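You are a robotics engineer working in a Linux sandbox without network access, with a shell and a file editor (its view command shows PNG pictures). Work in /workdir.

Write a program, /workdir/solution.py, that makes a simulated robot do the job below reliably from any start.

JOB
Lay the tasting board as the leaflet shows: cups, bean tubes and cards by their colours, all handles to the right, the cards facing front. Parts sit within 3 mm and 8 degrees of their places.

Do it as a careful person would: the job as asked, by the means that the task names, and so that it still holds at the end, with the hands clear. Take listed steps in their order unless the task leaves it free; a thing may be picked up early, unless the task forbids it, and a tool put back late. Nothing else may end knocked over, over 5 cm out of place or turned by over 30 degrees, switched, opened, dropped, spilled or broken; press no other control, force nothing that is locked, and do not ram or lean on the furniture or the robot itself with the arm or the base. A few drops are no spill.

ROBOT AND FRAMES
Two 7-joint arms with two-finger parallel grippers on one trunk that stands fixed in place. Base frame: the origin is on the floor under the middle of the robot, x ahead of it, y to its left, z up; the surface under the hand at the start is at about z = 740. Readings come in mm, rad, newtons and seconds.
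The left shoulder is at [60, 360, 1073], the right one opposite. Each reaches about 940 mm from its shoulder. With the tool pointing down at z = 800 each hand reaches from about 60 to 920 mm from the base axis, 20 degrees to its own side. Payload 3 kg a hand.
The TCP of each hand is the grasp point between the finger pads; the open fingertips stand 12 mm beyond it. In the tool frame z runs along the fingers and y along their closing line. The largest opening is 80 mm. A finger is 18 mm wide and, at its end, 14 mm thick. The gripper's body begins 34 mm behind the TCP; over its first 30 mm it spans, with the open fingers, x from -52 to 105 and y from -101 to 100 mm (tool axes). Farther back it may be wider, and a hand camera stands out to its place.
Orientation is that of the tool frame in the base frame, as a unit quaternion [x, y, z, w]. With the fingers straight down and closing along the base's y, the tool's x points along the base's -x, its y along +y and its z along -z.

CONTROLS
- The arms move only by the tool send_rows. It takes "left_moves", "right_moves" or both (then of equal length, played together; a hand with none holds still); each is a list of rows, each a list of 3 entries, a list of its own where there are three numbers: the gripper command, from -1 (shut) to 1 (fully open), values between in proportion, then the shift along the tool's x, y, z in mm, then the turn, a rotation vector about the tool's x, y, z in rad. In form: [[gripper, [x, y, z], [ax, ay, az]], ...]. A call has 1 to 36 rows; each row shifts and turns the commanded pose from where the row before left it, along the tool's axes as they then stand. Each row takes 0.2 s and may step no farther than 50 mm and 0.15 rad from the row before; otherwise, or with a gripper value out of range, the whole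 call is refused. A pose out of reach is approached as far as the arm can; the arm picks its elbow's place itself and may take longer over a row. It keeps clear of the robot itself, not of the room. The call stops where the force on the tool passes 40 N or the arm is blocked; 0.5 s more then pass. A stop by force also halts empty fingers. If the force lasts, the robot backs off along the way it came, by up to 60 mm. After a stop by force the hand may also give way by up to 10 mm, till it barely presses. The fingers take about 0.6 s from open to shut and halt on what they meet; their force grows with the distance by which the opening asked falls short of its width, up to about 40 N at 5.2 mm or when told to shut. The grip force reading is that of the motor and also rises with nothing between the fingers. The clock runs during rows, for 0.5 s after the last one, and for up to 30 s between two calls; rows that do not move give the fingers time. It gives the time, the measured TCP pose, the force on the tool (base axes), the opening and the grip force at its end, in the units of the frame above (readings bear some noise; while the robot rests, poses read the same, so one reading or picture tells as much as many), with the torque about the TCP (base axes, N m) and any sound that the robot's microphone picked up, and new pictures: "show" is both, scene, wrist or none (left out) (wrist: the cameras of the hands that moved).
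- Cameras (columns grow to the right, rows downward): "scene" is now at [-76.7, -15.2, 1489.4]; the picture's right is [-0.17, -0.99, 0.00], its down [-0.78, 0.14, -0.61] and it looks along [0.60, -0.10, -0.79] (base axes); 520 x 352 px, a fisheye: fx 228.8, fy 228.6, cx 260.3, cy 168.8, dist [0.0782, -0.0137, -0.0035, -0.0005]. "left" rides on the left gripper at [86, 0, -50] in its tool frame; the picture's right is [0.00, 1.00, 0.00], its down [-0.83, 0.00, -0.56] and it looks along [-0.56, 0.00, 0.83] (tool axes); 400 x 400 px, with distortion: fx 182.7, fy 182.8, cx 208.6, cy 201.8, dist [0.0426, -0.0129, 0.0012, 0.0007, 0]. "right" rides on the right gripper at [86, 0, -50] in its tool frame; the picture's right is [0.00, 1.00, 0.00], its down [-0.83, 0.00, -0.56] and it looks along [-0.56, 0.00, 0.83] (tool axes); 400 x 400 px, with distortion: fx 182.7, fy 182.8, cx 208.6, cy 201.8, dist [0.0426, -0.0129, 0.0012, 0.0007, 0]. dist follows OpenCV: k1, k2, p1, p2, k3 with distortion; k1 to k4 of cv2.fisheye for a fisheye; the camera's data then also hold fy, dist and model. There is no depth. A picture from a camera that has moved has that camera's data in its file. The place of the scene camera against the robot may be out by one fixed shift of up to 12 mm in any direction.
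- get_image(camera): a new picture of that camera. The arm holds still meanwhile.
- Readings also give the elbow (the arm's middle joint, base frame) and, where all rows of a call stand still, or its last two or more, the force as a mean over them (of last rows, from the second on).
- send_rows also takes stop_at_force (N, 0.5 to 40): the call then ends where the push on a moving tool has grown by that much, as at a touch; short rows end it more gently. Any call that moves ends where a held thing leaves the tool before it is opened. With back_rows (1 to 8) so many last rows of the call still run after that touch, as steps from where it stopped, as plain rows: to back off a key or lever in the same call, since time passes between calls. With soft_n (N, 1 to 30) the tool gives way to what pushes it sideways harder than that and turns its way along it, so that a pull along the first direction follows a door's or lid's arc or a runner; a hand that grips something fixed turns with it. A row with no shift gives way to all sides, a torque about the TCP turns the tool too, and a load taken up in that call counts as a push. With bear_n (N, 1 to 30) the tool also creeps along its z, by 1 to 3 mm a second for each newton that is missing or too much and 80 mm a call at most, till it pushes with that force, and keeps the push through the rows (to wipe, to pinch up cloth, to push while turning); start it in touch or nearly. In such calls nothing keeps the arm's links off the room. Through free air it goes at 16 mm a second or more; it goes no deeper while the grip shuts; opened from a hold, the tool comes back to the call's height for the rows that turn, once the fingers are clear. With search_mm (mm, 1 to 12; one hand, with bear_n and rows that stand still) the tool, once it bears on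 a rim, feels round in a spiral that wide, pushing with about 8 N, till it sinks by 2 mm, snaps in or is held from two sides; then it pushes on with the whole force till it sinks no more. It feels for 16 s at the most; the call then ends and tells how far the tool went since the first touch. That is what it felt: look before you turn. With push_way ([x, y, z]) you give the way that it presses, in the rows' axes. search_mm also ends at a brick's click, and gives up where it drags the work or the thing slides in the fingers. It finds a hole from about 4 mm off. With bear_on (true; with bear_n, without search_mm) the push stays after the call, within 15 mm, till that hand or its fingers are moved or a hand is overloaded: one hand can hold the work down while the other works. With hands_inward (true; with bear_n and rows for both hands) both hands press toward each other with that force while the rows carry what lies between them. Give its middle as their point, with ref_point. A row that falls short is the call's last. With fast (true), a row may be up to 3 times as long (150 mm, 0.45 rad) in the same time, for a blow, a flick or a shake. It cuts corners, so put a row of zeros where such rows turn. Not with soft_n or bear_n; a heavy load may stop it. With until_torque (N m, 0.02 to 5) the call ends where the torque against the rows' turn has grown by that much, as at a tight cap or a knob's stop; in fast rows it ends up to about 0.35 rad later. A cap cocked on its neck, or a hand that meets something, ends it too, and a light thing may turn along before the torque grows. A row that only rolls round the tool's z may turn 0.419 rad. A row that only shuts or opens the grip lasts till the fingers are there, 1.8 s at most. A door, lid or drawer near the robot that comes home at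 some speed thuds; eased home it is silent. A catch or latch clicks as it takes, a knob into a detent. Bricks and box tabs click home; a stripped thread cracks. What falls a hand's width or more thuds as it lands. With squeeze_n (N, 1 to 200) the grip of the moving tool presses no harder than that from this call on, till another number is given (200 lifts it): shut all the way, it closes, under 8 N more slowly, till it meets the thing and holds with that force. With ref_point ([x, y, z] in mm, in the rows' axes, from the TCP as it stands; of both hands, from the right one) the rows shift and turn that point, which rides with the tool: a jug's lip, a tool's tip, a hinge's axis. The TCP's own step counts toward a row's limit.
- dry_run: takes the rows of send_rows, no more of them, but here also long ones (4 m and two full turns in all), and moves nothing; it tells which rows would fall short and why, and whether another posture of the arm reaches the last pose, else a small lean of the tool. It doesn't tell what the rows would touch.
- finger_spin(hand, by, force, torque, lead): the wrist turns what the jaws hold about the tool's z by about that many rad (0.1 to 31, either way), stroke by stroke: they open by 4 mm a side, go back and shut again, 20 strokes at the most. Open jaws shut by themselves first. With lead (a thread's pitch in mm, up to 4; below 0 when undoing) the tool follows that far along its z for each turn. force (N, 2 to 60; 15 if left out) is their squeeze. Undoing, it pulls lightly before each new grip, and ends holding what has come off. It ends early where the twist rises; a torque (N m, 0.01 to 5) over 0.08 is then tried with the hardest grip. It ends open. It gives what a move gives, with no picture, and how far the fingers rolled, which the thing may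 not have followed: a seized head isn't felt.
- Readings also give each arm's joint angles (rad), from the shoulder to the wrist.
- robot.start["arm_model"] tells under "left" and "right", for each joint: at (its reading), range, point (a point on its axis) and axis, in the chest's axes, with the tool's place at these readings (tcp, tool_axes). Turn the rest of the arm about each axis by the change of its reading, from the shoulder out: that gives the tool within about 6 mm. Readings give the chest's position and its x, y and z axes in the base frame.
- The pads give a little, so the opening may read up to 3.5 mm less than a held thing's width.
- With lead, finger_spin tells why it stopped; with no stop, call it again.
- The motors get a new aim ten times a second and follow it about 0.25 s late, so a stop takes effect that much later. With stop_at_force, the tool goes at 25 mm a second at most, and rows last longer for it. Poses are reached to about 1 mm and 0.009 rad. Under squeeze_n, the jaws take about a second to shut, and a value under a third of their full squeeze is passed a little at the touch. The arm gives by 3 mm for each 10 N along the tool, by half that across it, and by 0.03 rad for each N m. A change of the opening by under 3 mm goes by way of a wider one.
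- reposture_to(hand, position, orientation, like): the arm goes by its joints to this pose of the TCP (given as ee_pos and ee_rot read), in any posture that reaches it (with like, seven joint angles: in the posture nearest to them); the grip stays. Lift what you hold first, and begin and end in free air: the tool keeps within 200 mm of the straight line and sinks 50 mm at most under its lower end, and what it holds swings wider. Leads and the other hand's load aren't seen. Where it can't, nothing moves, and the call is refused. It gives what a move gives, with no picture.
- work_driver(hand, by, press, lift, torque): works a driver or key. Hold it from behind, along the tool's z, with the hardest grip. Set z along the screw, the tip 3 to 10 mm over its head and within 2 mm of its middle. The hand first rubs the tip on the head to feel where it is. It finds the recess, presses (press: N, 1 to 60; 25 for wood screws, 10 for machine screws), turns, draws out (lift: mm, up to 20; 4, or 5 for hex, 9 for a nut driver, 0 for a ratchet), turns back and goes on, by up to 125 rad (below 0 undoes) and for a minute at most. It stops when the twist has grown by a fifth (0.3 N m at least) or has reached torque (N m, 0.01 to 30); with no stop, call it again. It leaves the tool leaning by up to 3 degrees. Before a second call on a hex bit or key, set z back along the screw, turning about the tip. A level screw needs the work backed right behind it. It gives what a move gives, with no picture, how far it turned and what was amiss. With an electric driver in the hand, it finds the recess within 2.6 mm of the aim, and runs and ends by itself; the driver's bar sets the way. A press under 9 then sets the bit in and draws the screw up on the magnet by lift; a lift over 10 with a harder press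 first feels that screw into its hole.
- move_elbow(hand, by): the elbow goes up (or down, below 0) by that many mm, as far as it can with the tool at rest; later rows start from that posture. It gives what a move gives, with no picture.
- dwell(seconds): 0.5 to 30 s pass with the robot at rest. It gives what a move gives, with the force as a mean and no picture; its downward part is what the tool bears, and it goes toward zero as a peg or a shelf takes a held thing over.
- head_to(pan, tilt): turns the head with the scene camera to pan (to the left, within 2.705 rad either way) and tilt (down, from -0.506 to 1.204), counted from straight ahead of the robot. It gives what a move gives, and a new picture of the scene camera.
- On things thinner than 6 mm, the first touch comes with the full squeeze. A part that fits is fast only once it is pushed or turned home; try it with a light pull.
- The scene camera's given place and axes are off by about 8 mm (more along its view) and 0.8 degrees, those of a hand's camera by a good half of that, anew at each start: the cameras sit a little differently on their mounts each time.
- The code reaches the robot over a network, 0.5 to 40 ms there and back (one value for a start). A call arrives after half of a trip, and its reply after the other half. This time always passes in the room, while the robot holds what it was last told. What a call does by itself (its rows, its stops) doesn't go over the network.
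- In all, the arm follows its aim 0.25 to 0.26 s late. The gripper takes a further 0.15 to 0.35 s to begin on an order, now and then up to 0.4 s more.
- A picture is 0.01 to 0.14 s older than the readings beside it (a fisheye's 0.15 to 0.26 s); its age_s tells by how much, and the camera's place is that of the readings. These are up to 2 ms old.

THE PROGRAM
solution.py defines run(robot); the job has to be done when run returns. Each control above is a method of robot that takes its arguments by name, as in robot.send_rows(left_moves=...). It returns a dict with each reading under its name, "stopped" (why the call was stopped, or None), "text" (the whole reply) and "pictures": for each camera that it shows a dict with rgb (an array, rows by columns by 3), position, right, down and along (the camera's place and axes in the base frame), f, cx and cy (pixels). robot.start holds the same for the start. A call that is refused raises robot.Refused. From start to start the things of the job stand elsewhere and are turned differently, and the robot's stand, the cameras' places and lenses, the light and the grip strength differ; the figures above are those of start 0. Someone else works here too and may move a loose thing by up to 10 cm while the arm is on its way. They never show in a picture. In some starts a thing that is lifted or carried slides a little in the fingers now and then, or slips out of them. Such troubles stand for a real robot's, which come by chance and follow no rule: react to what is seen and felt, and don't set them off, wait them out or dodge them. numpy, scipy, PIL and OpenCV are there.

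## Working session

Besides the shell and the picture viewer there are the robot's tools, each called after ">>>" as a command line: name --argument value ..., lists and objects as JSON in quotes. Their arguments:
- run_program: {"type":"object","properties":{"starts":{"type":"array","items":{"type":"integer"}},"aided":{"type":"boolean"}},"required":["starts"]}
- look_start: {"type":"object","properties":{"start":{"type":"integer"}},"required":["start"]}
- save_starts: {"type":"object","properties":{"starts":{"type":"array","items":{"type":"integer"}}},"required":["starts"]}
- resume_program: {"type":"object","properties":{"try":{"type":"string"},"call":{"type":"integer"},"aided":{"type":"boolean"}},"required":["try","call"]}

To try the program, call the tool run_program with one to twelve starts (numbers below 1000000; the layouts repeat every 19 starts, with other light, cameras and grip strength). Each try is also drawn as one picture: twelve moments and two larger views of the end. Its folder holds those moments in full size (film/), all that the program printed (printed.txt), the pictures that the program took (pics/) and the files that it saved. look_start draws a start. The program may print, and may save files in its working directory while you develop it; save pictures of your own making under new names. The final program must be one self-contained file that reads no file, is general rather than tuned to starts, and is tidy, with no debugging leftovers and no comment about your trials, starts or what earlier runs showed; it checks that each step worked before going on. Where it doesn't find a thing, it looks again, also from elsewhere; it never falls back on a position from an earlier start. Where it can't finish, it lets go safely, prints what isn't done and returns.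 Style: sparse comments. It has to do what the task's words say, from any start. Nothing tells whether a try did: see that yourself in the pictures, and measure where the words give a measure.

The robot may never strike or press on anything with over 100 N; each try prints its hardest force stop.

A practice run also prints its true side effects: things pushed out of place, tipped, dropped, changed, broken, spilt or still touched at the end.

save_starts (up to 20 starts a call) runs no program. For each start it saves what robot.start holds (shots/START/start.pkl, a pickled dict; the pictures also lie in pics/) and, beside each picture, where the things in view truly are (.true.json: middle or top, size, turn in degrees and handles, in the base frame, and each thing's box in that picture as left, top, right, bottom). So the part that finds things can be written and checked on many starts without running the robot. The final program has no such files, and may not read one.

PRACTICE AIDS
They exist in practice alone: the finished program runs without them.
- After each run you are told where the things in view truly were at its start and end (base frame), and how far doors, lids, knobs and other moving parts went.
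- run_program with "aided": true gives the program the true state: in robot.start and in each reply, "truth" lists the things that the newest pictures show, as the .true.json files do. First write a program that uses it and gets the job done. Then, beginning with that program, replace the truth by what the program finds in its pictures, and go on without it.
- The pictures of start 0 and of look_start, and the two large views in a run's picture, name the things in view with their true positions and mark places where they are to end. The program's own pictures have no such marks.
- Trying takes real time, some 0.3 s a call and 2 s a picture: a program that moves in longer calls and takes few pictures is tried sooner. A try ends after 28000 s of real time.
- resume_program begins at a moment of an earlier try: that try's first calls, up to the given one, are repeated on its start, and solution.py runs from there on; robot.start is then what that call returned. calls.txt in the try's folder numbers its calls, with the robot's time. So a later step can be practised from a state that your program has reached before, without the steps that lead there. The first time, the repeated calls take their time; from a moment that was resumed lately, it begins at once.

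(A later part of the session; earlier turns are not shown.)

```bash
cd /workdir && cat src/a_head.py src/b_things.py src/c_arm.py
```

```text
"""Lays the tasting board in the leaflet's order: cards, tubes, glasses, sugar dish, cups, spoons.

Lengths are in mm, angles in degrees, poses are 4 x 4 matrices in the base frame.
The board's frame lies in the middle of its top, x to its right and y to its back.
"""
import itertools
from dataclasses import dataclass
from functools import cached_property, partial

import cv2
import numpy as np
from scipy import ndimage
from scipy.optimize import least_squares
from scipy.spatial import cKDTree
from scipy.spatial.transform import Rotation


class Trouble(Exception):
    """A step did not work."""


class EmptyHand(Trouble):
    """The fingers closed on nothing, or lost what they held."""


class SeatMissed(Trouble):
    """The board may no longer be where it was."""


# ---------------------------------------------------------------- geometry

def norm(v):
    return np.linalg.norm(v, axis=-1)


def unit(v):
    return v / np.maximum(norm(v), 1e-9)[..., None]


def wrap(angle):
    return (angle + 180) % 360 - 180


def shift(x=0.0, y=0.0, z=0.0):
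    v = np.stack(np.broadcast_arrays(x, y, z), -1)
    T = np.tile(np.eye(4), v.shape[:-1] + (1, 1))
    T[..., :3, 3] = v
    return T


def turn(x=0.0, y=0.0, z=0.0):
    v = np.stack(np.broadcast_arrays(x, y, z), -1)
    T = np.tile(np.eye(4), v.shape[:-1] + (1, 1))
    T[..., :3, :3] = Rotation.from_rotvec(v.reshape(-1, 3), degrees=True).as_matrix().reshape(v.shape + (3,))
    return T


def inv(T):
    return np.linalg.inv(T)


def apply(T, points):
    return points @ np.swapaxes(T[..., :3, :3], -1, -2) + T[..., None, :3, 3]


def rotvec(T):
    return Rotation.from_matrix(T[..., :3, :3]).as_rotvec(degrees=True)


def heading(T):
    return np.degrees(np.arctan2(T[..., 1, 0] - T[..., 0, 1], T[..., 0, 0] + T[..., 1, 1]))


def lean(T):
    return np.degrees(np.arccos(np.clip(T[..., 2, 2], -1, 1)))


def gap(A, B):
    return norm(A[..., :3, 3] - B[..., :3, 3])


def blend(A, B, share):
    step = inv(A) @ B
    return A @ shift(*share * step[:3, 3]) @ turn(*share * rotvec(step))


def grid(*axes):
    return np.stack(np.meshgrid(*axes, indexing="ij"), -1).reshape(-1, len(axes)).astype(float)


def spaced(lo, hi, step):
    return np.linspace(lo, hi, int(np.ceil(abs(hi - lo) / step)) + 1)


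def ring(radius, z, count):
    a = (np.arange(count) + 0.5) * 2 * np.pi / count
    return np.c_[radius * np.cos(a), radius * np.sin(a), np.full(count, float(z))]


def maximise(value, spread, stages, count=160, prior=0.004):
    """Cross-entropy search, drawn towards zero by the prior; value(x, stage) rates many rows of parameters at once."""
    random = np.random.default_rng(0)
    size = len(spread)
    mean, cov = np.zeros(size), np.eye(size)
    for stage in stages:
        x = random.multivariate_normal(mean, cov + 1e-5 * np.eye(size), count, method="cholesky")
        x[0] = mean
        x *= np.greater(spread, 0)
        best = x[np.argsort(prior * (x * x).sum(1) - value(x * spread, stage))[:count // 10]]
        mean = np.average(best, 0, np.arange(len(best), 0, -1.0) ** 2)
        cov = 0.1 * cov + 0.9 * np.cov(best.T)
    return mean * spread


def best_of(results):
    return max(results, key=lambda result: result[1])


DOWN = turn(y=180)


def tool_pose(position, yaw=0.0, pitch=0.0):
    """Fingers down; a positive pitch points them away from the camera's side."""
    return shift(*position) @ turn(z=yaw) @ DOWN @ turn(y=-pitch)


# ---------------------------------------------------------------- the board and its parts

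TABLE_ABOUT = 740.0
BOARD_HALF = np.array([200.0, 105.0])
BOARD_THICK = 24.0
MAT_THICK = 8.0
REST_THICK = 16.0
COLUMNS = {"red": -136.0, "green": -28.0, "blue": 80.0}
ORDER = ("card", "tube", "glass", "dish", "cup", "spoon")
COLOURED = ("card", "tube", "cup")
SPINS_FREELY = ("tube", "glass", "dish")

# A part's frame lies at its foot with z up; x runs along a card or towards a handle, and a card faces -y.
SEATS = {"card": (0, 82, -14), "tube": (28, 30, -18), "glass": (-22, 30, -10),
         "dish": (84, -38, -10), "cup": (-6, -38, -10), "spoon": (0, -87, -2.5)}
HEIGHT = {"card": 62, "tube": 86, "glass": 72, "dish": 42, "cup": 52, "spoon": 5.5}
PROFILE = {"tube": ((0, 86), (11, 11)), "glass": ((0, 72), (19.5, 23.2)),
           "dish": ((0, 42), (21.5, 25)), "cup": ((0, 15, 32, 52), (17, 22, 25.5, 27.5))}
CUP_HANDLE = grid([30, 35, 40, 45], [-3.5, 3.5], spaced(24, 48, 6))
BOWL = np.concatenate([ring(r, 0, round(50 * r)) for r in spaced(0.1, 0.8, 0.1)]) * [13.5, 9, 0] - [33, 0, 0]
RIM_RINGS = np.array([ring(r, 5.5, 24) for r in (0.6, 0.92, 1.22)]) * [13.5, 9, 1] - [33, 0, 0]
NECK = np.array([grid(spaced(-15, 1, 2), [y], [3]) for y in (-6, 0, 6)])
TURNED_OVER = shift(z=6) @ turn(x=180)      # a spoon, about its length


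def radius(kind, z):
    return np.interp(z, *PROFILE[kind])


def surface(kind):
    if kind == "card":
        return grid(spaced(-30, 30, 6), [-1, 1], spaced(0, 62, 7))
    if kind == "spoon":
        return np.r_[grid(spaced(-20, 46, 6), [-3, 3], [1, 4]), ring(1, 6, 12) * [13, 8.5, 1] - [33, 0, 0], [[-33, 0, 0]]]
    top = HEIGHT[kind]
    rings = [ring(radius(kind, z), z, int(radius(kind, z) * 0.9)) for z in spaced(0, top, 10)]
    rings += [ring(radius(kind, top) / 2, z, 6) for z in (0, top)]
    return np.concatenate(rings + [CUP_HANDLE] * (kind == "cup"))


SURFACE = {kind: surface(kind) for kind in ORDER}
HOLDERS = {"card": grid(spaced(-31, 31, 6), [-8, 0, 8], [10]), "tube": np.r_[ring(15, 18, 16), ring(15, 9, 16)],
           "spoon": grid([-36, -28, 32, 40], [-12, 0, 12], [0])}


def middle(kind):
    return shift(z=HEIGHT[kind] / 2)


def lowest(kind, pose):
    return apply(pose, SURFACE[kind])[:, 2].min()


def resting(kind, attitude):
    """The part's pose in that attitude, on a level surface and with its middle over the origin."""
    T = attitude @ inv(middle(kind))
    return shift(z=-lowest(kind, T)) @ T


def fallen(kind):
    if kind == "card":
        return [resting(kind, turn(x=side)) for side in (-90, 90)]
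    if kind == "spoon":
        return [TURNED_OVER]
    taper = np.degrees(np.arctan2(radius(kind, HEIGHT[kind]) - radius(kind, 0), HEIGHT[kind]))
    return [resting(kind, turn(y=90 - taper) @ turn(z=spin)) for spin in ((-62, 62) if kind == "cup" else (0,))]


FALLEN = {kind: fallen(kind) for kind in ORDER}
ON_OTHER_EDGES = [resting("card", turn(y=angle)) for angle in (-90, 90, 180)]


def stands(kind, pose):
    """A card may stand on any of its edges."""
    return abs(pose[2, 1]) < 0.5 if kind == "card" else lean(pose) < 30


def is_face_down(kind, pose):
    return kind == "spoon" and pose[2, 2] < 0


def levelled(kind, pose):
    """The pose turned about the part's middle into the nearest attitude in which it can rest."""
    up = pose[2, :3]
    ups = np.array([T[2, :3] for T in [np.eye(4)] + FALLEN[kind] + ON_OTHER_EDGES * (kind == "card")])
    if kind in SPINS_FREELY:
        ups = np.c_[np.outer(norm(ups[:, :2]), unit(up[:2])), ups[:, 2]]
    wanted = ups[(ups @ up).argmax()]
    angle = np.degrees(np.arccos(min(wanted @ up, 1)))
    return pose @ middle(kind) @ turn(*unit(np.cross(wanted, up)) * angle) @ inv(middle(kind))


@dataclass(eq=False)
class Part:
    kind: str
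    colour: str = None
    pose: np.ndarray = None         # None while it is not known where the part is
    last_seen: np.ndarray = None    # the room that a lost part filled, which the hands keep out of
    trust: float = 1.0              # grows each time that several views confirm a pose that a single one put in doubt

    def __str__(self):
        return f"{self.colour} {self.kind}" if self.colour else self.kind

    @property
    def paint(self):
        return "pale" if self.kind == "spoon" else self.colour

    def points(self):
        return apply(self.pose, SURFACE[self.kind])

    def centre(self):
        return (self.pose @ middle(self.kind))[:3, 3]


def deviation(kind, pose, wanted):
    """Distance and angle between two poses of a part; a card is taken at its slot, in which it may lean."""
    point = shift(z=7) if kind == "card" else middle(kind)
    error = inv(wanted @ point) @ pose @ point
    return norm(error[:3, 3]), lean(error) if kind in SPINS_FREELY else norm(rotvec(error))


# ---------------------------------------------------------------- arms

SIDE = {"left": 1, "right": -1}
CAMERA_AT = np.array([86.0, 0.0, -50.0])
CAMERA_AXIS = np.array([-0.5623, 0.0, 0.8269])
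FULL_OPENING = 80.0
OUT_OF_REACH = "out of reach"

# Palm, rear box, camera, its stalk and the wrist, as boxes in the tool frame.
HAND_BOXES = np.array([[[-20, -102, -112], [20, 102, -35]], [[-53, -18, -86], [-20, 18, -46]],
                       [[74, -16, -86], [112, 16, -48]], [[20, -6, -100], [74, 6, -68]],
                       [[-70, -92, -165], [48, 48, -108]], [[-65, -65, -290], [65, 65, -165]]], float)


def box_skin(lo, hi, step):
    points = grid(*(spaced(a, b, step) for a, b in zip(lo, hi)))
    return points[((points == lo) | (points == hi)).any(1)]


HAND_SKIN = np.concatenate([box_skin(*box, step) for box, step in zip(HAND_BOXES, (21, 21, 21, 32, 45, 65))])


def finger_skin(opening):
    half = opening / 2
    return np.concatenate([grid([-9, 9], [s * half, s * (half + thick)], [z])
                           for s in (-1, 1) for z, thick in ((12, 14.5), (-5, 20), (-23, 26))])


def box_distance(offset, half):
    return norm(np.maximum(np.abs(offset) - half, 0))


def clearance(tool, points, opening):
    """Least distance to the points from the hand's body, and from its fingers."""
    q = (points - tool[:3, 3]) @ tool[:3, :3]
    q = q[(np.abs(q[:, 0] - 22) < 115) & (np.abs(q[:, 1]) < 125) & (q[:, 2] < 35)]
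    body = box_distance(q[:, None] - HAND_BOXES.mean(1), np.ptp(HAND_BOXES, axis=1) / 2)
    half = np.c_[np.full(len(q), 9.5), np.interp(q[:, 2], [-23, 12], [13, 7.3]), np.full(len(q), 23.5)]
    fingers = box_distance(np.c_[q[:, 0], np.abs(q[:, 1]) - opening / 2 - half[:, 1], q[:, 2] + 11.5], half)
    return body.min(initial=23), fingers.min(initial=23)


def wound(p):
    """Tool poses from rows of position, yaw and tilt."""
    x, y, z, yaw, roll, pitch = np.moveaxis(p, -1, 0)
    return shift(x, y, z) @ turn(z=yaw) @ DOWN @ turn(roll, pitch)


def paced(line, step):
    """Tool poses along a line of unwound poses, one a row, with a soft start and end."""
    legs = np.diff(line, axis=0)
    rows = np.r_[0, np.cumsum(np.maximum(norm(legs[:, :3]) / step, (np.abs(legs[:, 3]) + norm(legs[:, 4:])) / 8))]
    for count in itertools.count(1):
        speeds = np.minimum(np.minimum(np.arange(count), np.arange(count)[::-1]) + 1, 3) / 3
        if speeds.sum() >= rows[-1]:
            at = np.cumsum(speeds) / speeds.sum() * rows[-1]
            return list(wound(np.stack([np.interp(at, rows, column) for column in line.T], 1)))


class Arm:
    def __init__(self, robot, name):
        self.robot, self.name, self.side = robot, name, SIDE[name]
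        self.shoulder = np.add(robot.start["chest position"], robot.start["arm_model"][name]["point"][0])
        self.home = tool_pose((340, 400 * self.side, TABLE_ABOUT + 590))
        self.reply = robot.start
        self.aim = self.pose()
        self.opening = FULL_OPENING
        self.load = None            # the part in the fingers
        self.held = None            # its pose in the tool frame
        self.gravity = None         # the way down in the tool frame when it was taken
        self.mount = np.eye(4)      # the camera's true pose in the frame of its given one
        self.white = None           # the camera's colour cast

    def pose(self):
        T = shift(*self.reply[self.name + "_ee_pos"])
        T[:3, :3] = Rotation.from_quat(self.reply[self.name + "_ee_rot"]).as_matrix()
        return T

    def width(self):
        return self.reply[self.name + "_width"]

    def flange(self, tools):
        return tools[..., :3, 3] - 207 * tools[..., :3, 2] - self.shoulder

    def easiest_yaw(self, tools):
        flange = self.flange(tools)
        return np.degrees(np.arctan2(flange[..., 1], flange[..., 0])) - 45 * self.side

    def twist(self, tools):
        return wrap(heading(tools @ DOWN) - self.easiest_yaw(tools))

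    def strain(self, tools):
        """A cost for each tool pose: 0 in easy reach, infinite where the arm cannot get."""
        flange, z = self.flange(tools), tools[..., :3, 2]
        reach = np.hypot(norm(np.cross(flange, z)) - 88, (flange * z).sum(-1))
        outward = (unit(flange[..., :2]) * z[..., :2]).sum(-1)
        excess = np.maximum([(reach - 665) / 42, (360 - norm(flange)) / 55, (outward - 0.6) / 0.22], 0)
        cost = (excess ** 2).sum(0) + np.maximum(np.abs(self.twist(tools)) / 35 - 3.4, 0) ** 2
        return np.where((excess > 1).any(0), np.inf, cost + 5 * np.maximum(outward - 0.4, 0))

    def unwound(self, start, end):
        """Two poses as rows of position, yaw and tilt, with the yaw counted the way the wrist can turn."""
        ends = np.array([start, end])
        yaw = self.easiest_yaw(ends) + self.twist(ends)
        if abs(wrap(yaw[1] - yaw[0])) < 25:
            yaw[1] = yaw[0] + wrap(yaw[1] - yaw[0])
        return np.c_[ends[:, :3, 3], yaw, rotvec(inv(turn(z=yaw) @ DOWN) @ ends)[:, :2]]

    def rows(self, poses):
        """Rows through the poses, rounded as the robot rounds them, and the aim that they end at."""
        grip = float(np.clip(self.opening / 40 - 1, -1, 1))
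        aim, rows = self.aim, []
        for pose in poses:
            step = inv(aim) @ pose
            move, spin = step[:3, 3].round(1), np.radians(rotvec(step)).round(3)
            rows.append([grip, move.tolist(), spin.tolist()])
            aim = aim @ shift(*move) @ turn(*np.degrees(spin))
        return {self.name + "_moves": rows}, aim

    def can_reach(self, *tools):
        """Asks the robot whether the hand could go through these poses from where it is."""
        lines = (self.unwound(a, b) for a, b in zip((self.aim,) + tools, tools))
        poses = [T for line in lines for T in wound(np.linspace(*line, 4)[1:])]
        try:
            return "would fall short" not in self.robot.dry_run(**self.rows(poses)[0])["text"]
        except self.robot.Refused:
            return False

    def follow(self, poses, **options):
        """Runs through the poses, one a row; returns why it was stopped, if it was."""
        for first in range(0, len(poses), 36):
            rows, aim = self.rows(poses[first:first + 36])
            self.reply = self.robot.send_rows(**rows, **options)
            why = self.reply["stopped"] or (OUT_OF_REACH if OUT_OF_REACH in self.reply["text"] else None)
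            self.aim = self.pose() if why else aim
            if why:
                return why
        return None

    def run(self, poses):
        why = self.follow(poses + poses[-1:])
        if why:
            raise Trouble(f"the {self.name} arm stopped: {why}")

    def move(self, goal, step=44.0):
        self.run(paced(self.unwound(self.aim, goal), step))

    def legs(self, line):
        """The line of unwound poses in pieces over which the elbow creeps but little; a wrist near its end drives it most."""
        steps, twist = np.diff(line, axis=0), np.abs(self.twist(wound(line)))
        creep = norm(steps[:, 4:]) / 40 + np.diff(np.maximum(twist, 110)).clip(0) / 22
        if self.load is None:
            creep += norm(steps[:, :3]) / 400 + np.abs(np.diff(twist)) / 250
        creep = np.cumsum(creep)
        cuts = np.unique(np.r_[0, np.searchsorted(creep, spaced(0, creep[-1], 1)[1:-1]) + 1, len(steps)])
        return [line[first:last + 1] for first, last in zip(cuts, cuts[1:])]

    def raise_elbow(self):
        """The elbow creeps sideways as the arm moves, and could meet a wall."""
        across = unit(np.cross([0, 0, 1], self.flange(self.aim)))
        if abs((self.reply[self.name + "_elbow"] - self.shoulder) @ across) > 70:
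            self.reply = self.robot.move_elbow(hand=self.name, by=200)

    def unwind_wrist(self):
        """A wrist that has rolled over on the way back from pointing outward soon runs into its stops."""
        roll, bend = self.reply[self.name + "_joint angles"][4:6]
        if abs(roll) > 1.9 and bend < -0.25:
            self.reply = self.robot.reposture_to(hand=self.name, position=self.home[:3, 3].tolist(),
                                                 orientation=Rotation.from_matrix(self.home[:3, :3]).as_quat().tolist(),
                                                 like=self.robot.start[self.name + "_joint angles"])
            self.aim = self.pose()

    def set_fingers(self, opening):
        self.opening = opening
        for _ in range(3):
            if not self.follow([self.aim] * 3):
                return

    def settle(self, target, tolerance=0.5, **options):
        """Trims the aim sideways until the measured place is the target's."""
        for _ in range(4):
            error = target[:2, 3] - self.pose()[:2, 3]
            if norm(error) < tolerance:
                return
            self.follow([shift(*np.clip(0.7 * error, -3, 3)) @ self.aim], **options)

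    def feel_down(self, height, force=4.0, step=4.0):
        """Lowers the hand to that height or till it touches, slowly at the end; returns why it was stopped, if it was."""
        way = max(self.pose()[2, 3] - height, 0.1)
        quick = max(way - 5, 0)
        drops = np.r_[spaced(0, quick, step)[1:], spaced(quick, way, 1.3)[1:]]
        return self.follow(list(shift(z=-drops) @ self.aim), stop_at_force=force)

    def viewpoint(self, target, height, yaw=0.0, pitch=-20.0):
        """A tool pose in reach whose camera looks at the target from that height."""
        T = tool_pose((0, 0, 0), yaw, pitch)
        axis = T[:3, :3] @ CAMERA_AXIS
        T[:3, 3] = target + axis * height / axis[2] - T[:3, :3] @ CAMERA_AT
        for _ in range(60):
            if self.strain(T) < 0.5:
                break
            T[:2, 3] += 12 * unit(self.shoulder[:2] + (450, 0) - T[:2, 3])
        return T

    def look(self):
        return View(self.robot.get_image(camera=self.name)["pictures"][self.name], self)
```

```bash
cd /workdir && cat src/d_view.py src/e_find.py
```

```text
# ---------------------------------------------------------------- pictures

def blur(image, sigma):
    return cv2.GaussianBlur(image, (0, 0), sigma)


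def disc(radius):
    return cv2.getStructuringElement(cv2.MORPH_ELLIPSE, (2 * round(radius) + 1,) * 2)


def sample(image, uv, method=cv2.INTER_LINEAR):
    count = uv.size // 2
    flat = np.zeros((count // 1024 + 1, 1024, 2), np.float32)
    flat.reshape(-1, 2)[:count] = uv.reshape(-1, 2)
    values = cv2.remap(image, flat, None, method, borderMode=cv2.BORDER_REPLICATE)
    return values.reshape(-1, *image.shape[2:])[:count].reshape(uv.shape[:-1] + image.shape[2:])


def packed(layer):
    """One byte a value, for the layers that are kept."""
    return np.clip(layer * 64 + 128.5, 0, 255).astype(np.uint8)


def unpacked(values):
    return values / np.float32(64) - 2


def chroma(rgb):
    """Redness and blueness, whatever the brightness."""
    ln = np.log(rgb + 4)
    return ln[..., ::2] - ln[..., 1:2]


class View:
    """A hand camera's picture; it follows the arm's current estimate of the camera's mount."""

    def __init__(self, picture, arm):
        self.arm, self.tool, self.width = arm, arm.pose(), arm.width()
        self.pixels = picture["rgb"]
        self.given = shift(*picture["position"])
        self.given[:3, :3] = np.stack([picture["right"], picture["down"], picture["along"]], 1)
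        self.optics = [float(v) for v in (picture["f"], picture["fy"], picture["cx"] - 0.5, picture["cy"] - 0.5,
                                          *picture["dist"][:4])]
        self.mask_fingers()

    @property
    def rgb(self):
        return self.pixels.astype(np.float32)

    @property
    def camera(self):
        return self.given @ self.arm.mount

    def lens(self, x, y, z):
        fx, fy, cx, cy, k1, k2, p1, p2 = self.optics
        z = np.maximum(z, 0.01)
        x, y = x / z, y / z
        r2 = np.minimum(x * x + y * y, 3)
        gain = 1 + r2 * (k1 + k2 * r2) + 2 * p1 * np.clip(y, -2, 2) + 2 * p2 * np.clip(x, -2, 2)
        return np.stack([(x * gain + p2 * r2) * fx + cx, (y * gain + p1 * r2) * fy + cy], -1)

    def project(self, points):
        camera = self.camera
        return self.lens(*np.moveaxis((points - camera[:3, 3]) @ camera[:3, :3], -1, 0))

    def mask_fingers(self):
        inner = self.width / 2
        solids = [grid([-20, 20], [-100, 100], [-34])]
        for side in (-1, 1):
            solids.append(grid([-9.5, 9.5], [side * (inner - 1), side * (inner + 15)], [-7, 12]))
            solids.append(np.r_[grid([-10, 10], [side * (inner + 6), side * (inner + 16)], [-4]),
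                                grid([-11, 11], [side * (inner + 8), side * (inner + 27)], [-20, -36])])
        hand = np.zeros(self.pixels.shape[:2], np.uint8)
        for solid in solids:
            cv2.fillConvexPoly(hand, cv2.convexHull(self.project(apply(self.tool, solid)).round().astype(np.int32)), 1)
        hand = cv2.dilate(hand, disc(12 if self.arm.white is None else 2))
        self.free = np.pad(1 - hand[3:-3, 3:-3], 3)

    def sees(self, uv):
        return sample(self.free, uv, cv2.INTER_NEAREST) > 0

    @cached_property
    def ridges(self):
        """Edges as doubled-angle vectors of even strength, sharp and in two degrees of blur."""
        ln = np.log(self.rgb + 12)
        layers = np.dstack([blur(ln.mean(2), 0.8), blur(ln[..., ::2] - ln[..., 1:2], 1.1)])
        gx, gy = cv2.Scharr(layers, -1, 1, 0), cv2.Scharr(layers, -1, 0, 1)
        field = np.dstack([(gx * gx - gy * gy).sum(2), 2 * (gx * gy).sum(2)])
        energy = norm(field)
        field *= (self.free / (blur(cv2.dilate(energy, np.ones((5, 5))), 1) + 9 * np.percentile(energy, 25)))[..., None]
        field -= blur(field, 4)
        return packed(field * 1.4), packed(blur(field, 1.0) * 2.0), packed(blur(field, 1.8) * 3.2)

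    @cached_property
    def paints(self):
        a, b = np.moveaxis(chroma(blur(self.rgb, 0.6)) - self.arm.white, -1, 0).astype(np.float32)
        excess = {"red": np.minimum(a - 0.15, a + 1.5 * b - 0.08), "green": np.minimum(-a - 0.04, -b - 0.3 * a - 0.02),
                  "blue": np.minimum(b, 0.5 * b - a) - 0.09, "brown": 2 * np.minimum(-b - 0.6 * a - 0.08, a - 0.1),
                  "pale": 2.5 * (0.2 - np.maximum(np.abs(a), np.abs(b)))}
        return {colour: packed(np.clip(value / 0.2, 0, 1)) for colour, value in excess.items()}

    def paint(self, colour):
        return unpacked(self.paints[colour])

    def near_paint(self, colour):
        return np.minimum(8 * blur(self.paint(colour), 8), 1)

    def glints(self):
        light = np.log(blur(self.rgb.min(2), 1.1) + 12)
        xx, yy, xy = (cv2.Sobel(light, -1, *order) for order in ((2, 0), (0, 2), (1, 1)))
        return blur(cv2.dilate(np.maximum(-(xx + yy) / 2 - np.hypot((xx - yy) / 2, xy), 0), disc(3)), 1.5)

    def warmth(self):
        return (chroma(self.rgb) - self.arm.white).astype(np.float32) @ np.float32([1, -1])

    def brightest(self):
        light = blur(self.rgb.mean(2), 1.5)
        return (light > 0.72 * np.percentile(light, 85)).astype(np.float32)


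def overlay(views, layer, points):
    """The mean of a layer over the views that see each point, and how many do."""
    total = count = 0
    for view in views:
        uv = view.project(points)
        seen = view.sees(uv)
        total, count = total + (sample(layer(view), uv) * seen if seen.any() else 0.0 * seen), count + seen
    return total / np.maximum(count, 1), count


def agreement(views, points):
    """How alike the views show the bright spots among these points."""
    lights = [sample(view.rgb, uv).mean(1) ** 2 for view in views for uv in [view.project(points)] if view.sees(uv).all()]
    return norm(sum((unit(light - light.mean()) for light in lights), np.zeros(len(points)))) / max(len(lights), 1)


# ---------------------------------------------------------------- the board's pose and the cameras' mounts

CELL = 4.0
FLOOR_PLAN = grid(np.arange(0, 1200, CELL), np.arange(-1000, 1000, CELL), [0]).reshape(300, 500, 3)


def cells(points):
    """Indices into a map of the floor plan."""
    return tuple(np.clip((points[..., k] - FLOOR_PLAN[0, 0, k]) / CELL + 0.5, 0, FLOOR_PLAN.shape[k] - 1).astype(int) for k in (0, 1))


def board_edges():
    """Rows of point, outward normal and the colour contrast that falls across the edge."""
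    contrast = {"red": (1, -0.5, -0.5), "green": (-1, 1, 0), "blue": (-1, 0, 1)}
    rows = []
    for s in (-1, 1):
        for colour, x in COLUMNS.items():
            rows += [(x + t, -68 + 4 * s, 0.3, 0, s, 0, *contrast[colour]) for t in spaced(-42, 42, 8)]
            rows += [(x + 46 * s, -68 + t, 0.3, s, 0, 0, *contrast[colour]) for t in (-1.2, 0, 1.2)]
            rows += [(x + t, 82 + 8.3 * s, 0.3, 0, s, 0, 0.2, 0.6, -0.8) for t in spaced(-26, 26, 9)]
            rows += [(x + 31.3 * s, 82 + t, 0.3, s, 0, 0, 0.2, 0.6, -0.8) for t in (-5.5, 5.5)]
        rows += [(t, 105 * s, 0, 0, s, 0, -0.33, -0.33, -0.33) for t in spaced(-190, 190, 10)]
        rows += [(200 * s, t, 0, s, 0, 0, -0.33, -0.33, -0.33) for t in spaced(-95, 95, 10)]
    return np.array(rows, float)


BOARD_EDGES = board_edges()


def guess_board(views, height):
    """The reddest rectangle of the board's size, but for a half turn, and how much it stands out."""
    redness, count = overlay(views, lambda v: np.clip(chroma(v.rgb)[..., 0] - np.median(chroma(v.rgb)[..., 0]), -0.3, 0.3),
                             FLOOR_PLAN + (0, 0, height))
    window = grid(*[np.arange(-64, 65) * CELL] * 2, [0]).reshape(129, 129, 3)
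    best = 0, None
    for yaw in range(0, 180, 3):
        outside = (np.abs(apply(turn(z=-yaw), window)[..., :2]) - BOARD_HALF).max(-1)
        inner, rim = (outside < 0) & (outside > -50), (outside >= 0) & (outside < 28)
        response = cv2.filter2D(redness, -1, inner / inner.sum() - rim / rim.sum())
        if response.max() > best[0]:
            best = response.max(), shift(*FLOOR_PLAN.reshape(-1, 3)[response.argmax(), :2], height) @ turn(z=yaw)
    return best[::-1]


def match_board(view, board, reach):
    points, normals = apply(board, BOARD_EDGES[:, :3]), BOARD_EDGES[:, 3:6] @ board[:3, :3].T
    uv = view.project(points)
    along = unit(view.project(points + np.cross([0, 0, 0.5], normals)) - uv)
    across = along[:, ::-1] * [1, -1]
    across *= np.sign(((view.project(points + normals / 2) - uv) * across).sum(1, keepdims=True))
    s = np.arange(-reach - 2, reach + 2.01, 0.25)
    line = uv[:, None] + across[:, None] * s[:, None]
    profile = sum(sample(view.rgb, line + along[:, None] * k, cv2.INTER_CUBIC) for k in (-0.7, 0, 0.7)) / 3
    fall = -4 * ndimage.gaussian_filter1d((profile * BOARD_EDGES[:, None, 6:]).sum(-1), 3, axis=1, order=1)
    best = fall[:, 8:-8].argmax(1) + 8
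    left, peak, right = (fall[np.arange(len(best)), best + k] for k in (-1, 0, 1))
    offset = s[best] + 0.125 * np.clip((left - right) / (left - 2 * peak + right - 1e-9), -1, 1)
    is_outline = BOARD_EDGES[:, 2] == 0
    usable = view.sees(uv) & (~is_outline | (((view.camera[:3, 3] - points) * normals).sum(1) < -5))
    found = usable & (peak > 3) & (peak >= np.maximum(left, right))
    return found, (uv + across * offset[:, None])[found], across[found], usable.sum()


def fit_board(views, board, arms=(), reaches=(10, 7, 5, 3, 2)):
    """Refines the board's pose, and the mounts of the given arms; also returns the share of edges that fit."""
    for reach in reaches:
        matches = [match_board(view, board, reach) for view in views]
        mounts = [arm.mount for arm in arms]

        def place(x):
            for arm, mount, change in zip(arms, mounts, x[4:].reshape(-1, 6)):
                arm.mount = mount @ shift(*change[:3]) @ turn(*change[3:])
            return board @ shift(x[0], x[1], x[3] if arms else 0) @ turn(z=x[2])

        def residuals(x):
            points = apply(place(x), BOARD_EDGES[:, :3])
            errors = [((view.project(points[found]) - at) * across).sum(1)
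                      for view, (found, at, across, _) in zip(views, matches)]
            return np.concatenate(errors + [0.02 * x])

        fit = least_squares(residuals, np.zeros(4 + 6 * len(arms)), loss="cauchy", f_scale=max(reach / 5, 0.5), max_nfev=25)
        board = place(fit.x)
    return board, (np.abs(fit.fun[:-len(fit.x)]) < 0.8).sum() / max(sum(m[3] for m in matches), 30)


def colour_cast(views, board):
    wood = apply(board, grid(spaced(-180, 180, 6), [-8, -4, 0, 60], [0]))
    colours = [sample(view.rgb, uv)[view.sees(uv)] for view in views for uv in [view.project(wood)]]
    return np.median(chroma(np.concatenate(colours)), 0) - (0.30, -0.16)


# ---------------------------------------------------------------- edge models of the parts

# An edge shows against the background only, also on a near face, from any side, or where the cup does not hide it.
# A patch tests the paint of a face.
OUTLINE, CREASE, CLEAR, HANDLE, PATCH = range(5)


def mesh_edges(rings, modes, painted, step):
    """Rows of middle, vector, left and right face normal, mode, left and right paint for a stack of rings."""
    rings = np.asarray(rings, float)
    around, up = np.roll(rings, -1, 1) - rings, np.diff(rings, axis=0)
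    normals = unit(np.cross(around[:-1] + around[1:], up))
    rows = []

    def add(start, vector, stride, *rest):
        count = max(round(norm(vector) / stride), 1)
        rows.extend(np.hstack([start + vector * (k + 0.5) / count, vector / count, *rest]) for k in range(count))

    for i, j in np.ndindex(normals.shape[:2]):
        if normals[i, j - 1] @ normals[i, j] < 0.9999:
            add(rings[i, j], up[i, j], 1.5 * step, normals[i, j - 1], normals[i, j], OUTLINE, painted[i], painted[i])
        if i:
            add(rings[i, j], around[i, j], step, normals[i, j], normals[i - 1, j], modes[i], painted[i], painted[i - 1])
    return np.array(rows)


def lathe(profile, step, squash=1.0, x=0.0):
    """The profile lists radius, height, the ring's mode and whether the band above it is painted."""
    profile = [(1, profile[0][1], OUTLINE, 0)] + profile + [(1, profile[-1][1], OUTLINE, 0)]
    count = int(np.clip(2 * np.pi * max(p[0] for p in profile) / step, 8, 36))
    rings = [ring(r / np.cos(np.pi / count) ** 0.7, z, count) * [1, squash, 1] + [x, 0, 0] for r, z, _, _ in profile]
    return mesh_edges(rings, [p[2] for p in profile], [p[3] for p in profile], step)


def rod(path, mode, paint, step):
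    """The path lists x, z, half the width and half the thickness."""
    path = np.array(path, float)
    ways = unit(np.gradient(path[:, :2], axis=0))
    c, s, _ = ring(1, 0, 6 if step > 8 else 10).T
    rings = [np.c_[x + dz * t * c, w * s, z - dx * t * c] for (x, z, w, t), (dx, dz) in zip(path, ways)]
    edges = mesh_edges(rings, [OUTLINE] * len(path), [paint] * len(path), step)
    edges[:, 12] = mode
    return edges


def patches(points, vector, normal, painted):
    return np.array([[*p, *vector, *normal, *normal, PATCH, painted, 0] for p in points])


def frame(half, low, high, y):
    return [(-half, y, low), (-half, y, high), (half, y, high), (half, y, low)]


def edge_model(kind, step):
    if kind == "card":
        rings = [frame(1, 30, 32, -1), frame(26, 23.4, 56.5, -1), frame(29.8, 0, 62, -1), frame(29.8, 0, 62, 1), frame(1, 30, 32, 1)]
        label = grid([-18, 0, 18], [0], [30, 40, 52])
        pieces = [mesh_edges(rings, [OUTLINE, CREASE, OUTLINE, OUTLINE], [0, 1, 1, 1], step),
                  patches(label, (0, 0, 12), (0, -1, -0.35), 0), patches(label, (0, 0, 12), (0, 1, -0.35), 1)]
    elif kind == "tube":
        pieces = [lathe([(11.4, 0, OUTLINE, 0), (10.85, 46, CREASE, 1), (10.85, 74.85, CREASE, 0), (9.4, 85.85, CREASE, 0)], step)]
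    elif kind == "glass":
        pieces = [lathe([(19.6, 0, CLEAR, 0), (23.7, 72.3, CLEAR, 0), (21.3, 72.3, CLEAR, 0)], step)]
    elif kind == "dish":
        pieces = [lathe([(21.5, 0, OUTLINE, 0), (23, 20, OUTLINE, 0), (25, 41.2, OUTLINE, 0), (23.5, 43.2, OUTLINE, 0),
                         (21.6, 41.7, CREASE, 0)], step)]
    elif kind == "cup":
        a = np.radians(spaced(-115, 115, 6 * step))
        pieces = [lathe([(15.7, 0, OUTLINE, 1), (18.5, 7, OUTLINE, 1), (22.7, 20, OUTLINE, 1), (25.2, 34, OUTLINE, 1),
                         (28.2, 51.5, OUTLINE, 1), (26.7, 53, OUTLINE, 1), (24.5, 52.2, CREASE, 0)], step),
                  rod(np.c_[32 + 8.8 * np.cos(a), 36 + 9.6 * np.sin(a), np.full((len(a), 2), (3.15, 3.6))], HANDLE, 1, step)]
    elif kind == "spoon":
        pieces = [lathe([(6.5, 1.6, OUTLINE, 0), (13.5, 6.05, CREASE, 0)], step, 0.675, -32.9),
                  rod([(-19.7, 3.5, 2.3, 1), (37.3, 2.7, 4.3, 1), (45.9, 2.7, 2.85, 1), (46.9, 2.7, 0.3, 0.3)], OUTLINE, 0, step),
                  patches(grid([-33, 0, 15, 28, 40], [0], [3]), (0, 6, 0), (0, 0, 1), 1)]
    else:
        # A spoon's back looks narrower, for its sides mirror the ground.
        pieces = [lathe([(5.5, -0.4, OUTLINE, 0), (11.2, 4.8, OUTLINE, 0)], step, 0.53, -34),
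                  rod([(-19.7, 1.1, 1.7, 1), (37.3, 1.7, 4, 1), (45.6, 1.7, 2.85, 1), (46.6, 1.7, 0.3, 0.3)], OUTLINE, 0, step),
                  patches(grid([-33, 0, 15, 28, 40], [0], [1]), (0, 6, 0), (0, 0, -1), 1)]
    return np.concatenate(pieces).astype(np.float32)


FINE = {kind: edge_model(kind, 4) for kind in ORDER + ("spoon's back",)}
COARSE = {kind: edge_model(kind, 7 if "spoon" in kind else 12) for kind in FINE}
TYPICAL_SCORE = {"card": 0.6, "tube": 0.52, "glass": 0.38, "dish": 0.26, "cup": 0.64, "spoon": 0.25}
CLEAR_MATCH, FAIR_MATCH, FAINT_MATCH = 0.8, 0.58, 0.38    # as shares of the typical score

# The leaflet leans back from its lower edge; its outline and its dark picture of the laid board mark it.
LEAFLET_LEAN = turn(x=-30)
LEAFLET_EDGES = np.concatenate([
    mesh_edges(apply(LEAFLET_LEAN @ shift(x), np.array([frame(1, low + 20, low + 22, 0), frame(half, low, high, 0),
                                                       frame(half + 1, low - 1, high + 1, 0)])), [OUTLINE, CREASE], [0, 0], 12)
    for x, half, low, high in ((0, 210, 0, 297), (134.5, 60.5, 13, 76), (0, 67.5, 93, 181))]).astype(np.float32)
LEAFLET_SURFACE = apply(LEAFLET_LEAN, grid(spaced(-212, 212, 12), [0], spaced(0, 300, 12)))


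# ---------------------------------------------------------------- finding parts in pictures

def edges_of(kind, pose, models=FINE):
    return models["spoon's back" if is_face_down(kind, pose) else kind]


def behind_cup(points, eyes):
    rays = points + unit(eyes[:, None] - points) * np.array([6, 14, 22, 32])[:, None, None, None]
    return ((rays[..., 2] < HEIGHT["cup"]) & (np.hypot(rays[..., 0], rays[..., 1]) < radius("cup", rays[..., 2]))).any(0)


def evidence(view, edges, colour, poses, level):
    """For each pose, the support that the view gives to its edges, and their length in pixels."""
    M = (inv(view.camera) @ poses).astype(np.float32)
    eye = -np.einsum("nij,ni->nj", M[:, :3, :3], M[:, :3, 3])
    left, right = (eye @ n.T > (n * edges[:, :3]).sum(1) for n in (edges[:, 6:9], edges[:, 9:12]))
    mode = edges[:, 12]
    shown = (left ^ right) | (left & ((mode == CREASE) | (mode == PATCH))) | (mode == CLEAR)
    shown[:, mode == HANDLE] &= ~behind_cup(edges[mode == HANDLE, :3], eye)
    i, j = np.nonzero(shown)
    M, rows = M[i, :3], edges[j]
    points = np.einsum("nij,nj->in", M[:, :, :3], rows[:, :3]) + M[:, :, 3].T
    uv = view.lens(*points)
    along = 8 * (view.lens(*(points + np.einsum("nij,nj->in", M[:, :, :3], rows[:, 3:6]) / 8)) - uv)
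    length = np.hypot(*along.T) + 1e-6
    c, s = along.T / length
    doubled = c * c - s * s, 2 * c * s
    ridge = unpacked(sample(view.ridges[level], uv))
    support, penalty = -ridge[:, 0] * doubled[0] - ridge[:, 1] * doubled[1], 0
    length *= view.sees(uv)
    is_patch = rows[:, 12] == PATCH
    if colour:
        aside = np.c_[s, -c] * (1.2 + 0.5 * level)
        one, other = (unpacked(sample(view.paints[colour], at)) for at in (uv + aside, uv - aside))
        if colour in COLUMNS:
            support = 0.6 * (support + (rows[:, 13] * left[i, j] - rows[:, 14] * right[i, j]) * (one - other))
        penalty = np.bincount(i, 0.5 * is_patch * length * np.abs((one + other) / 2 - rows[:, 13]), len(poses))

    def balanced(weights):
        """A sum in which the prevailing direction counts less, so that straight lines alone match badly."""
        total, u, v = (np.bincount(i, weights * ~is_patch * k, len(poses)) for k in (1, *doubled))
        return total - 0.75 * np.hypot(u, v)

    return balanced(support * length) - penalty, balanced(length)


def score(edges, colour, poses, views, level=0):
    def mean_support(some):
        batches = np.array_split(poses, len(poses) * len(some) // 60000 + 1)
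        support, length = sum(np.hstack([evidence(view, some, colour, batch, level) for batch in batches]) for view in views)
        return support / (length + 40)

    if colour != "pale":
        return mean_support(edges)
    # A spoon's bowl and handle both have to be there.
    halves = mean_support(edges[edges[:, 0] < -19]), mean_support(edges[edges[:, 0] >= -19])
    return 0.75 * np.minimum(*halves) + 0.25 * np.maximum(*halves)


def refine(edges, colour, pose, views, pivot, spread, levels=(2, 2, 1, 1, 1, 0, 0, 0, 0), **options):
    """The best pose nearby, and its score; the spread gives the shifts and turns to try along the pivot's axes."""
    def nudged(x):
        return pivot @ shift(*x.T[:3]) @ turn(*x.T[3:]) @ inv(pivot) @ pose

    pose = nudged(maximise(lambda x, level: score(edges, colour, nudged(x), views, level), spread, levels, **options))
    return pose, score(edges, colour, pose[None], views)[0]


def fit(part, pose, views, spread, pivot=None, hidden=-9.0, **options):
    """Refines a pose of the part, by default about its middle and along level axes; also returns the match."""
    if pivot is None:
        pivot = shift(*(pose @ middle(part.kind))[:3, 3]) @ turn(z=np.degrees(np.arctan2(-pose[0, 1], pose[1, 1])))
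    edges = edges_of(part.kind, pose)
    edges = edges[apply(pose, edges[:, :3])[:, 2] > lowest(part.kind, pose) + hidden]
    pose, value = refine(edges, part.paint, pose, views, pivot, spread, **options)
    return pose, value / TYPICAL_SCORE[part.kind]


def is_edge_on(part, pose, view):
    return part.kind == "card" and abs(unit(view.camera[:3, 3] - (pose @ middle("card"))[:3, 3]) @ pose[:3, 1]) < 0.2


def fit_load(part, held, view, downs):
    """The pose in the tool frame of a held part, which may have slid along one of the ways and swung between the pads."""
    if is_edge_on(part, view.tool @ held, view):
        return held
    pads = view.tool @ shift(z=3)
    pose, match = fit(part, view.tool @ held, [view], (0.7, 0.5, 0.5, 0, 1, 0), pads, levels=(1, 1, 0, 0), prior=0.02)
    slides = np.unique(np.outer(spaced(0, 3 if part.kind == "spoon" else 30, 1.5), downs).reshape(-1, 3).round(), axis=0)
    tries = pads @ (shift(*slides.T)[:, None] @ turn(y=spaced(-24, 24, 2))).reshape(-1, 4, 4) @ shift(z=-3) @ held
    best = tries[score(edges_of(part.kind, pose), part.paint, tries, [view], 2).argmax()]
    slid, better = fit(part, best, [view], (0.8, 0.5, 1, 0, 1.5, 0), pads, levels=(2, 1, 1, 0, 0), prior=0.015)
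    if better > max(match + 0.15, FAINT_MATCH):
        return inv(view.tool) @ slid
    return inv(view.tool) @ pose if match > CLEAR_MATCH else held


def best_views(views, centre, count, size=35):
    """The nearest views that show most of a ball round the centre."""
    ball = centre + size * np.r_[ring(1, 0, 8), np.eye(3)[2:], np.zeros((1, 3))]
    shares = [view.sees(view.project(ball)).mean() for view in views]
    merits = [share ** 2 / norm(view.camera[:3, 3] - centre) for view, share in zip(views, shares)]
    return [views[i] for i in np.argsort(merits)[::-1][:count] if shares[i] >= 0.5 and merits[i] > 1 / 1100]


def sweep(edges, colour, attitudes, spots, views, keep):
    """The most promising poses, well apart, among all attitudes at all spots."""
    found, values = [], []
    tiles = np.unique(spots[:, :2] // 64, axis=0, return_inverse=True)[1].ravel()
    for tile in range(tiles.max(initial=-1) + 1):
        here = spots[tiles == tile]
        near = best_views(views, here.mean(0) + (0, 0, 20), 5, 50)
        if len(near) < 2:
            continue
        poses = (shift(*here.T)[:, None] @ attitudes).reshape(-1, 4, 4)
        for some, share in ((near[:2], 12), (near, 8)):
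            value = score(edges, colour, poses, some, 2)
            order = np.argsort(-value)[:len(poses) // share + 12]
            poses, value = poses[order], value[order]
        found += list(poses)
        values += list(value)
    kept = []
    for T in (found[i] for i in np.argsort(values)[::-1]):
        if len(kept) == keep:
            break
        if all(gap(T, other) > 14 or (T[:3, :3] * other[:3, :3]).sum() < 2.5 for other in kept):
            kept.append(T)
    return kept


def find_leaflet(views, behind):
    """The leaflet's pose, looked for round the given one, and its score."""
    tries = behind @ shift(*grid(spaced(-200, 200, 5), spaced(-70, 130, 4)).T)
    tries = (tries[:, None] @ turn(z=spaced(-15, 15, 3))).reshape(-1, 4, 4)
    near = best_views(views, behind[:3, 3] + (30, 0, 50), 6, 120)
    value = score(LEAFLET_EDGES[::4], None, tries, near[:3], 2)
    return best_of(refine(LEAFLET_EDGES, None, T, near, T, (4, 4, 2, 0, 0, 1.5)) for T in tries[np.argsort(-value)[:6]])
```

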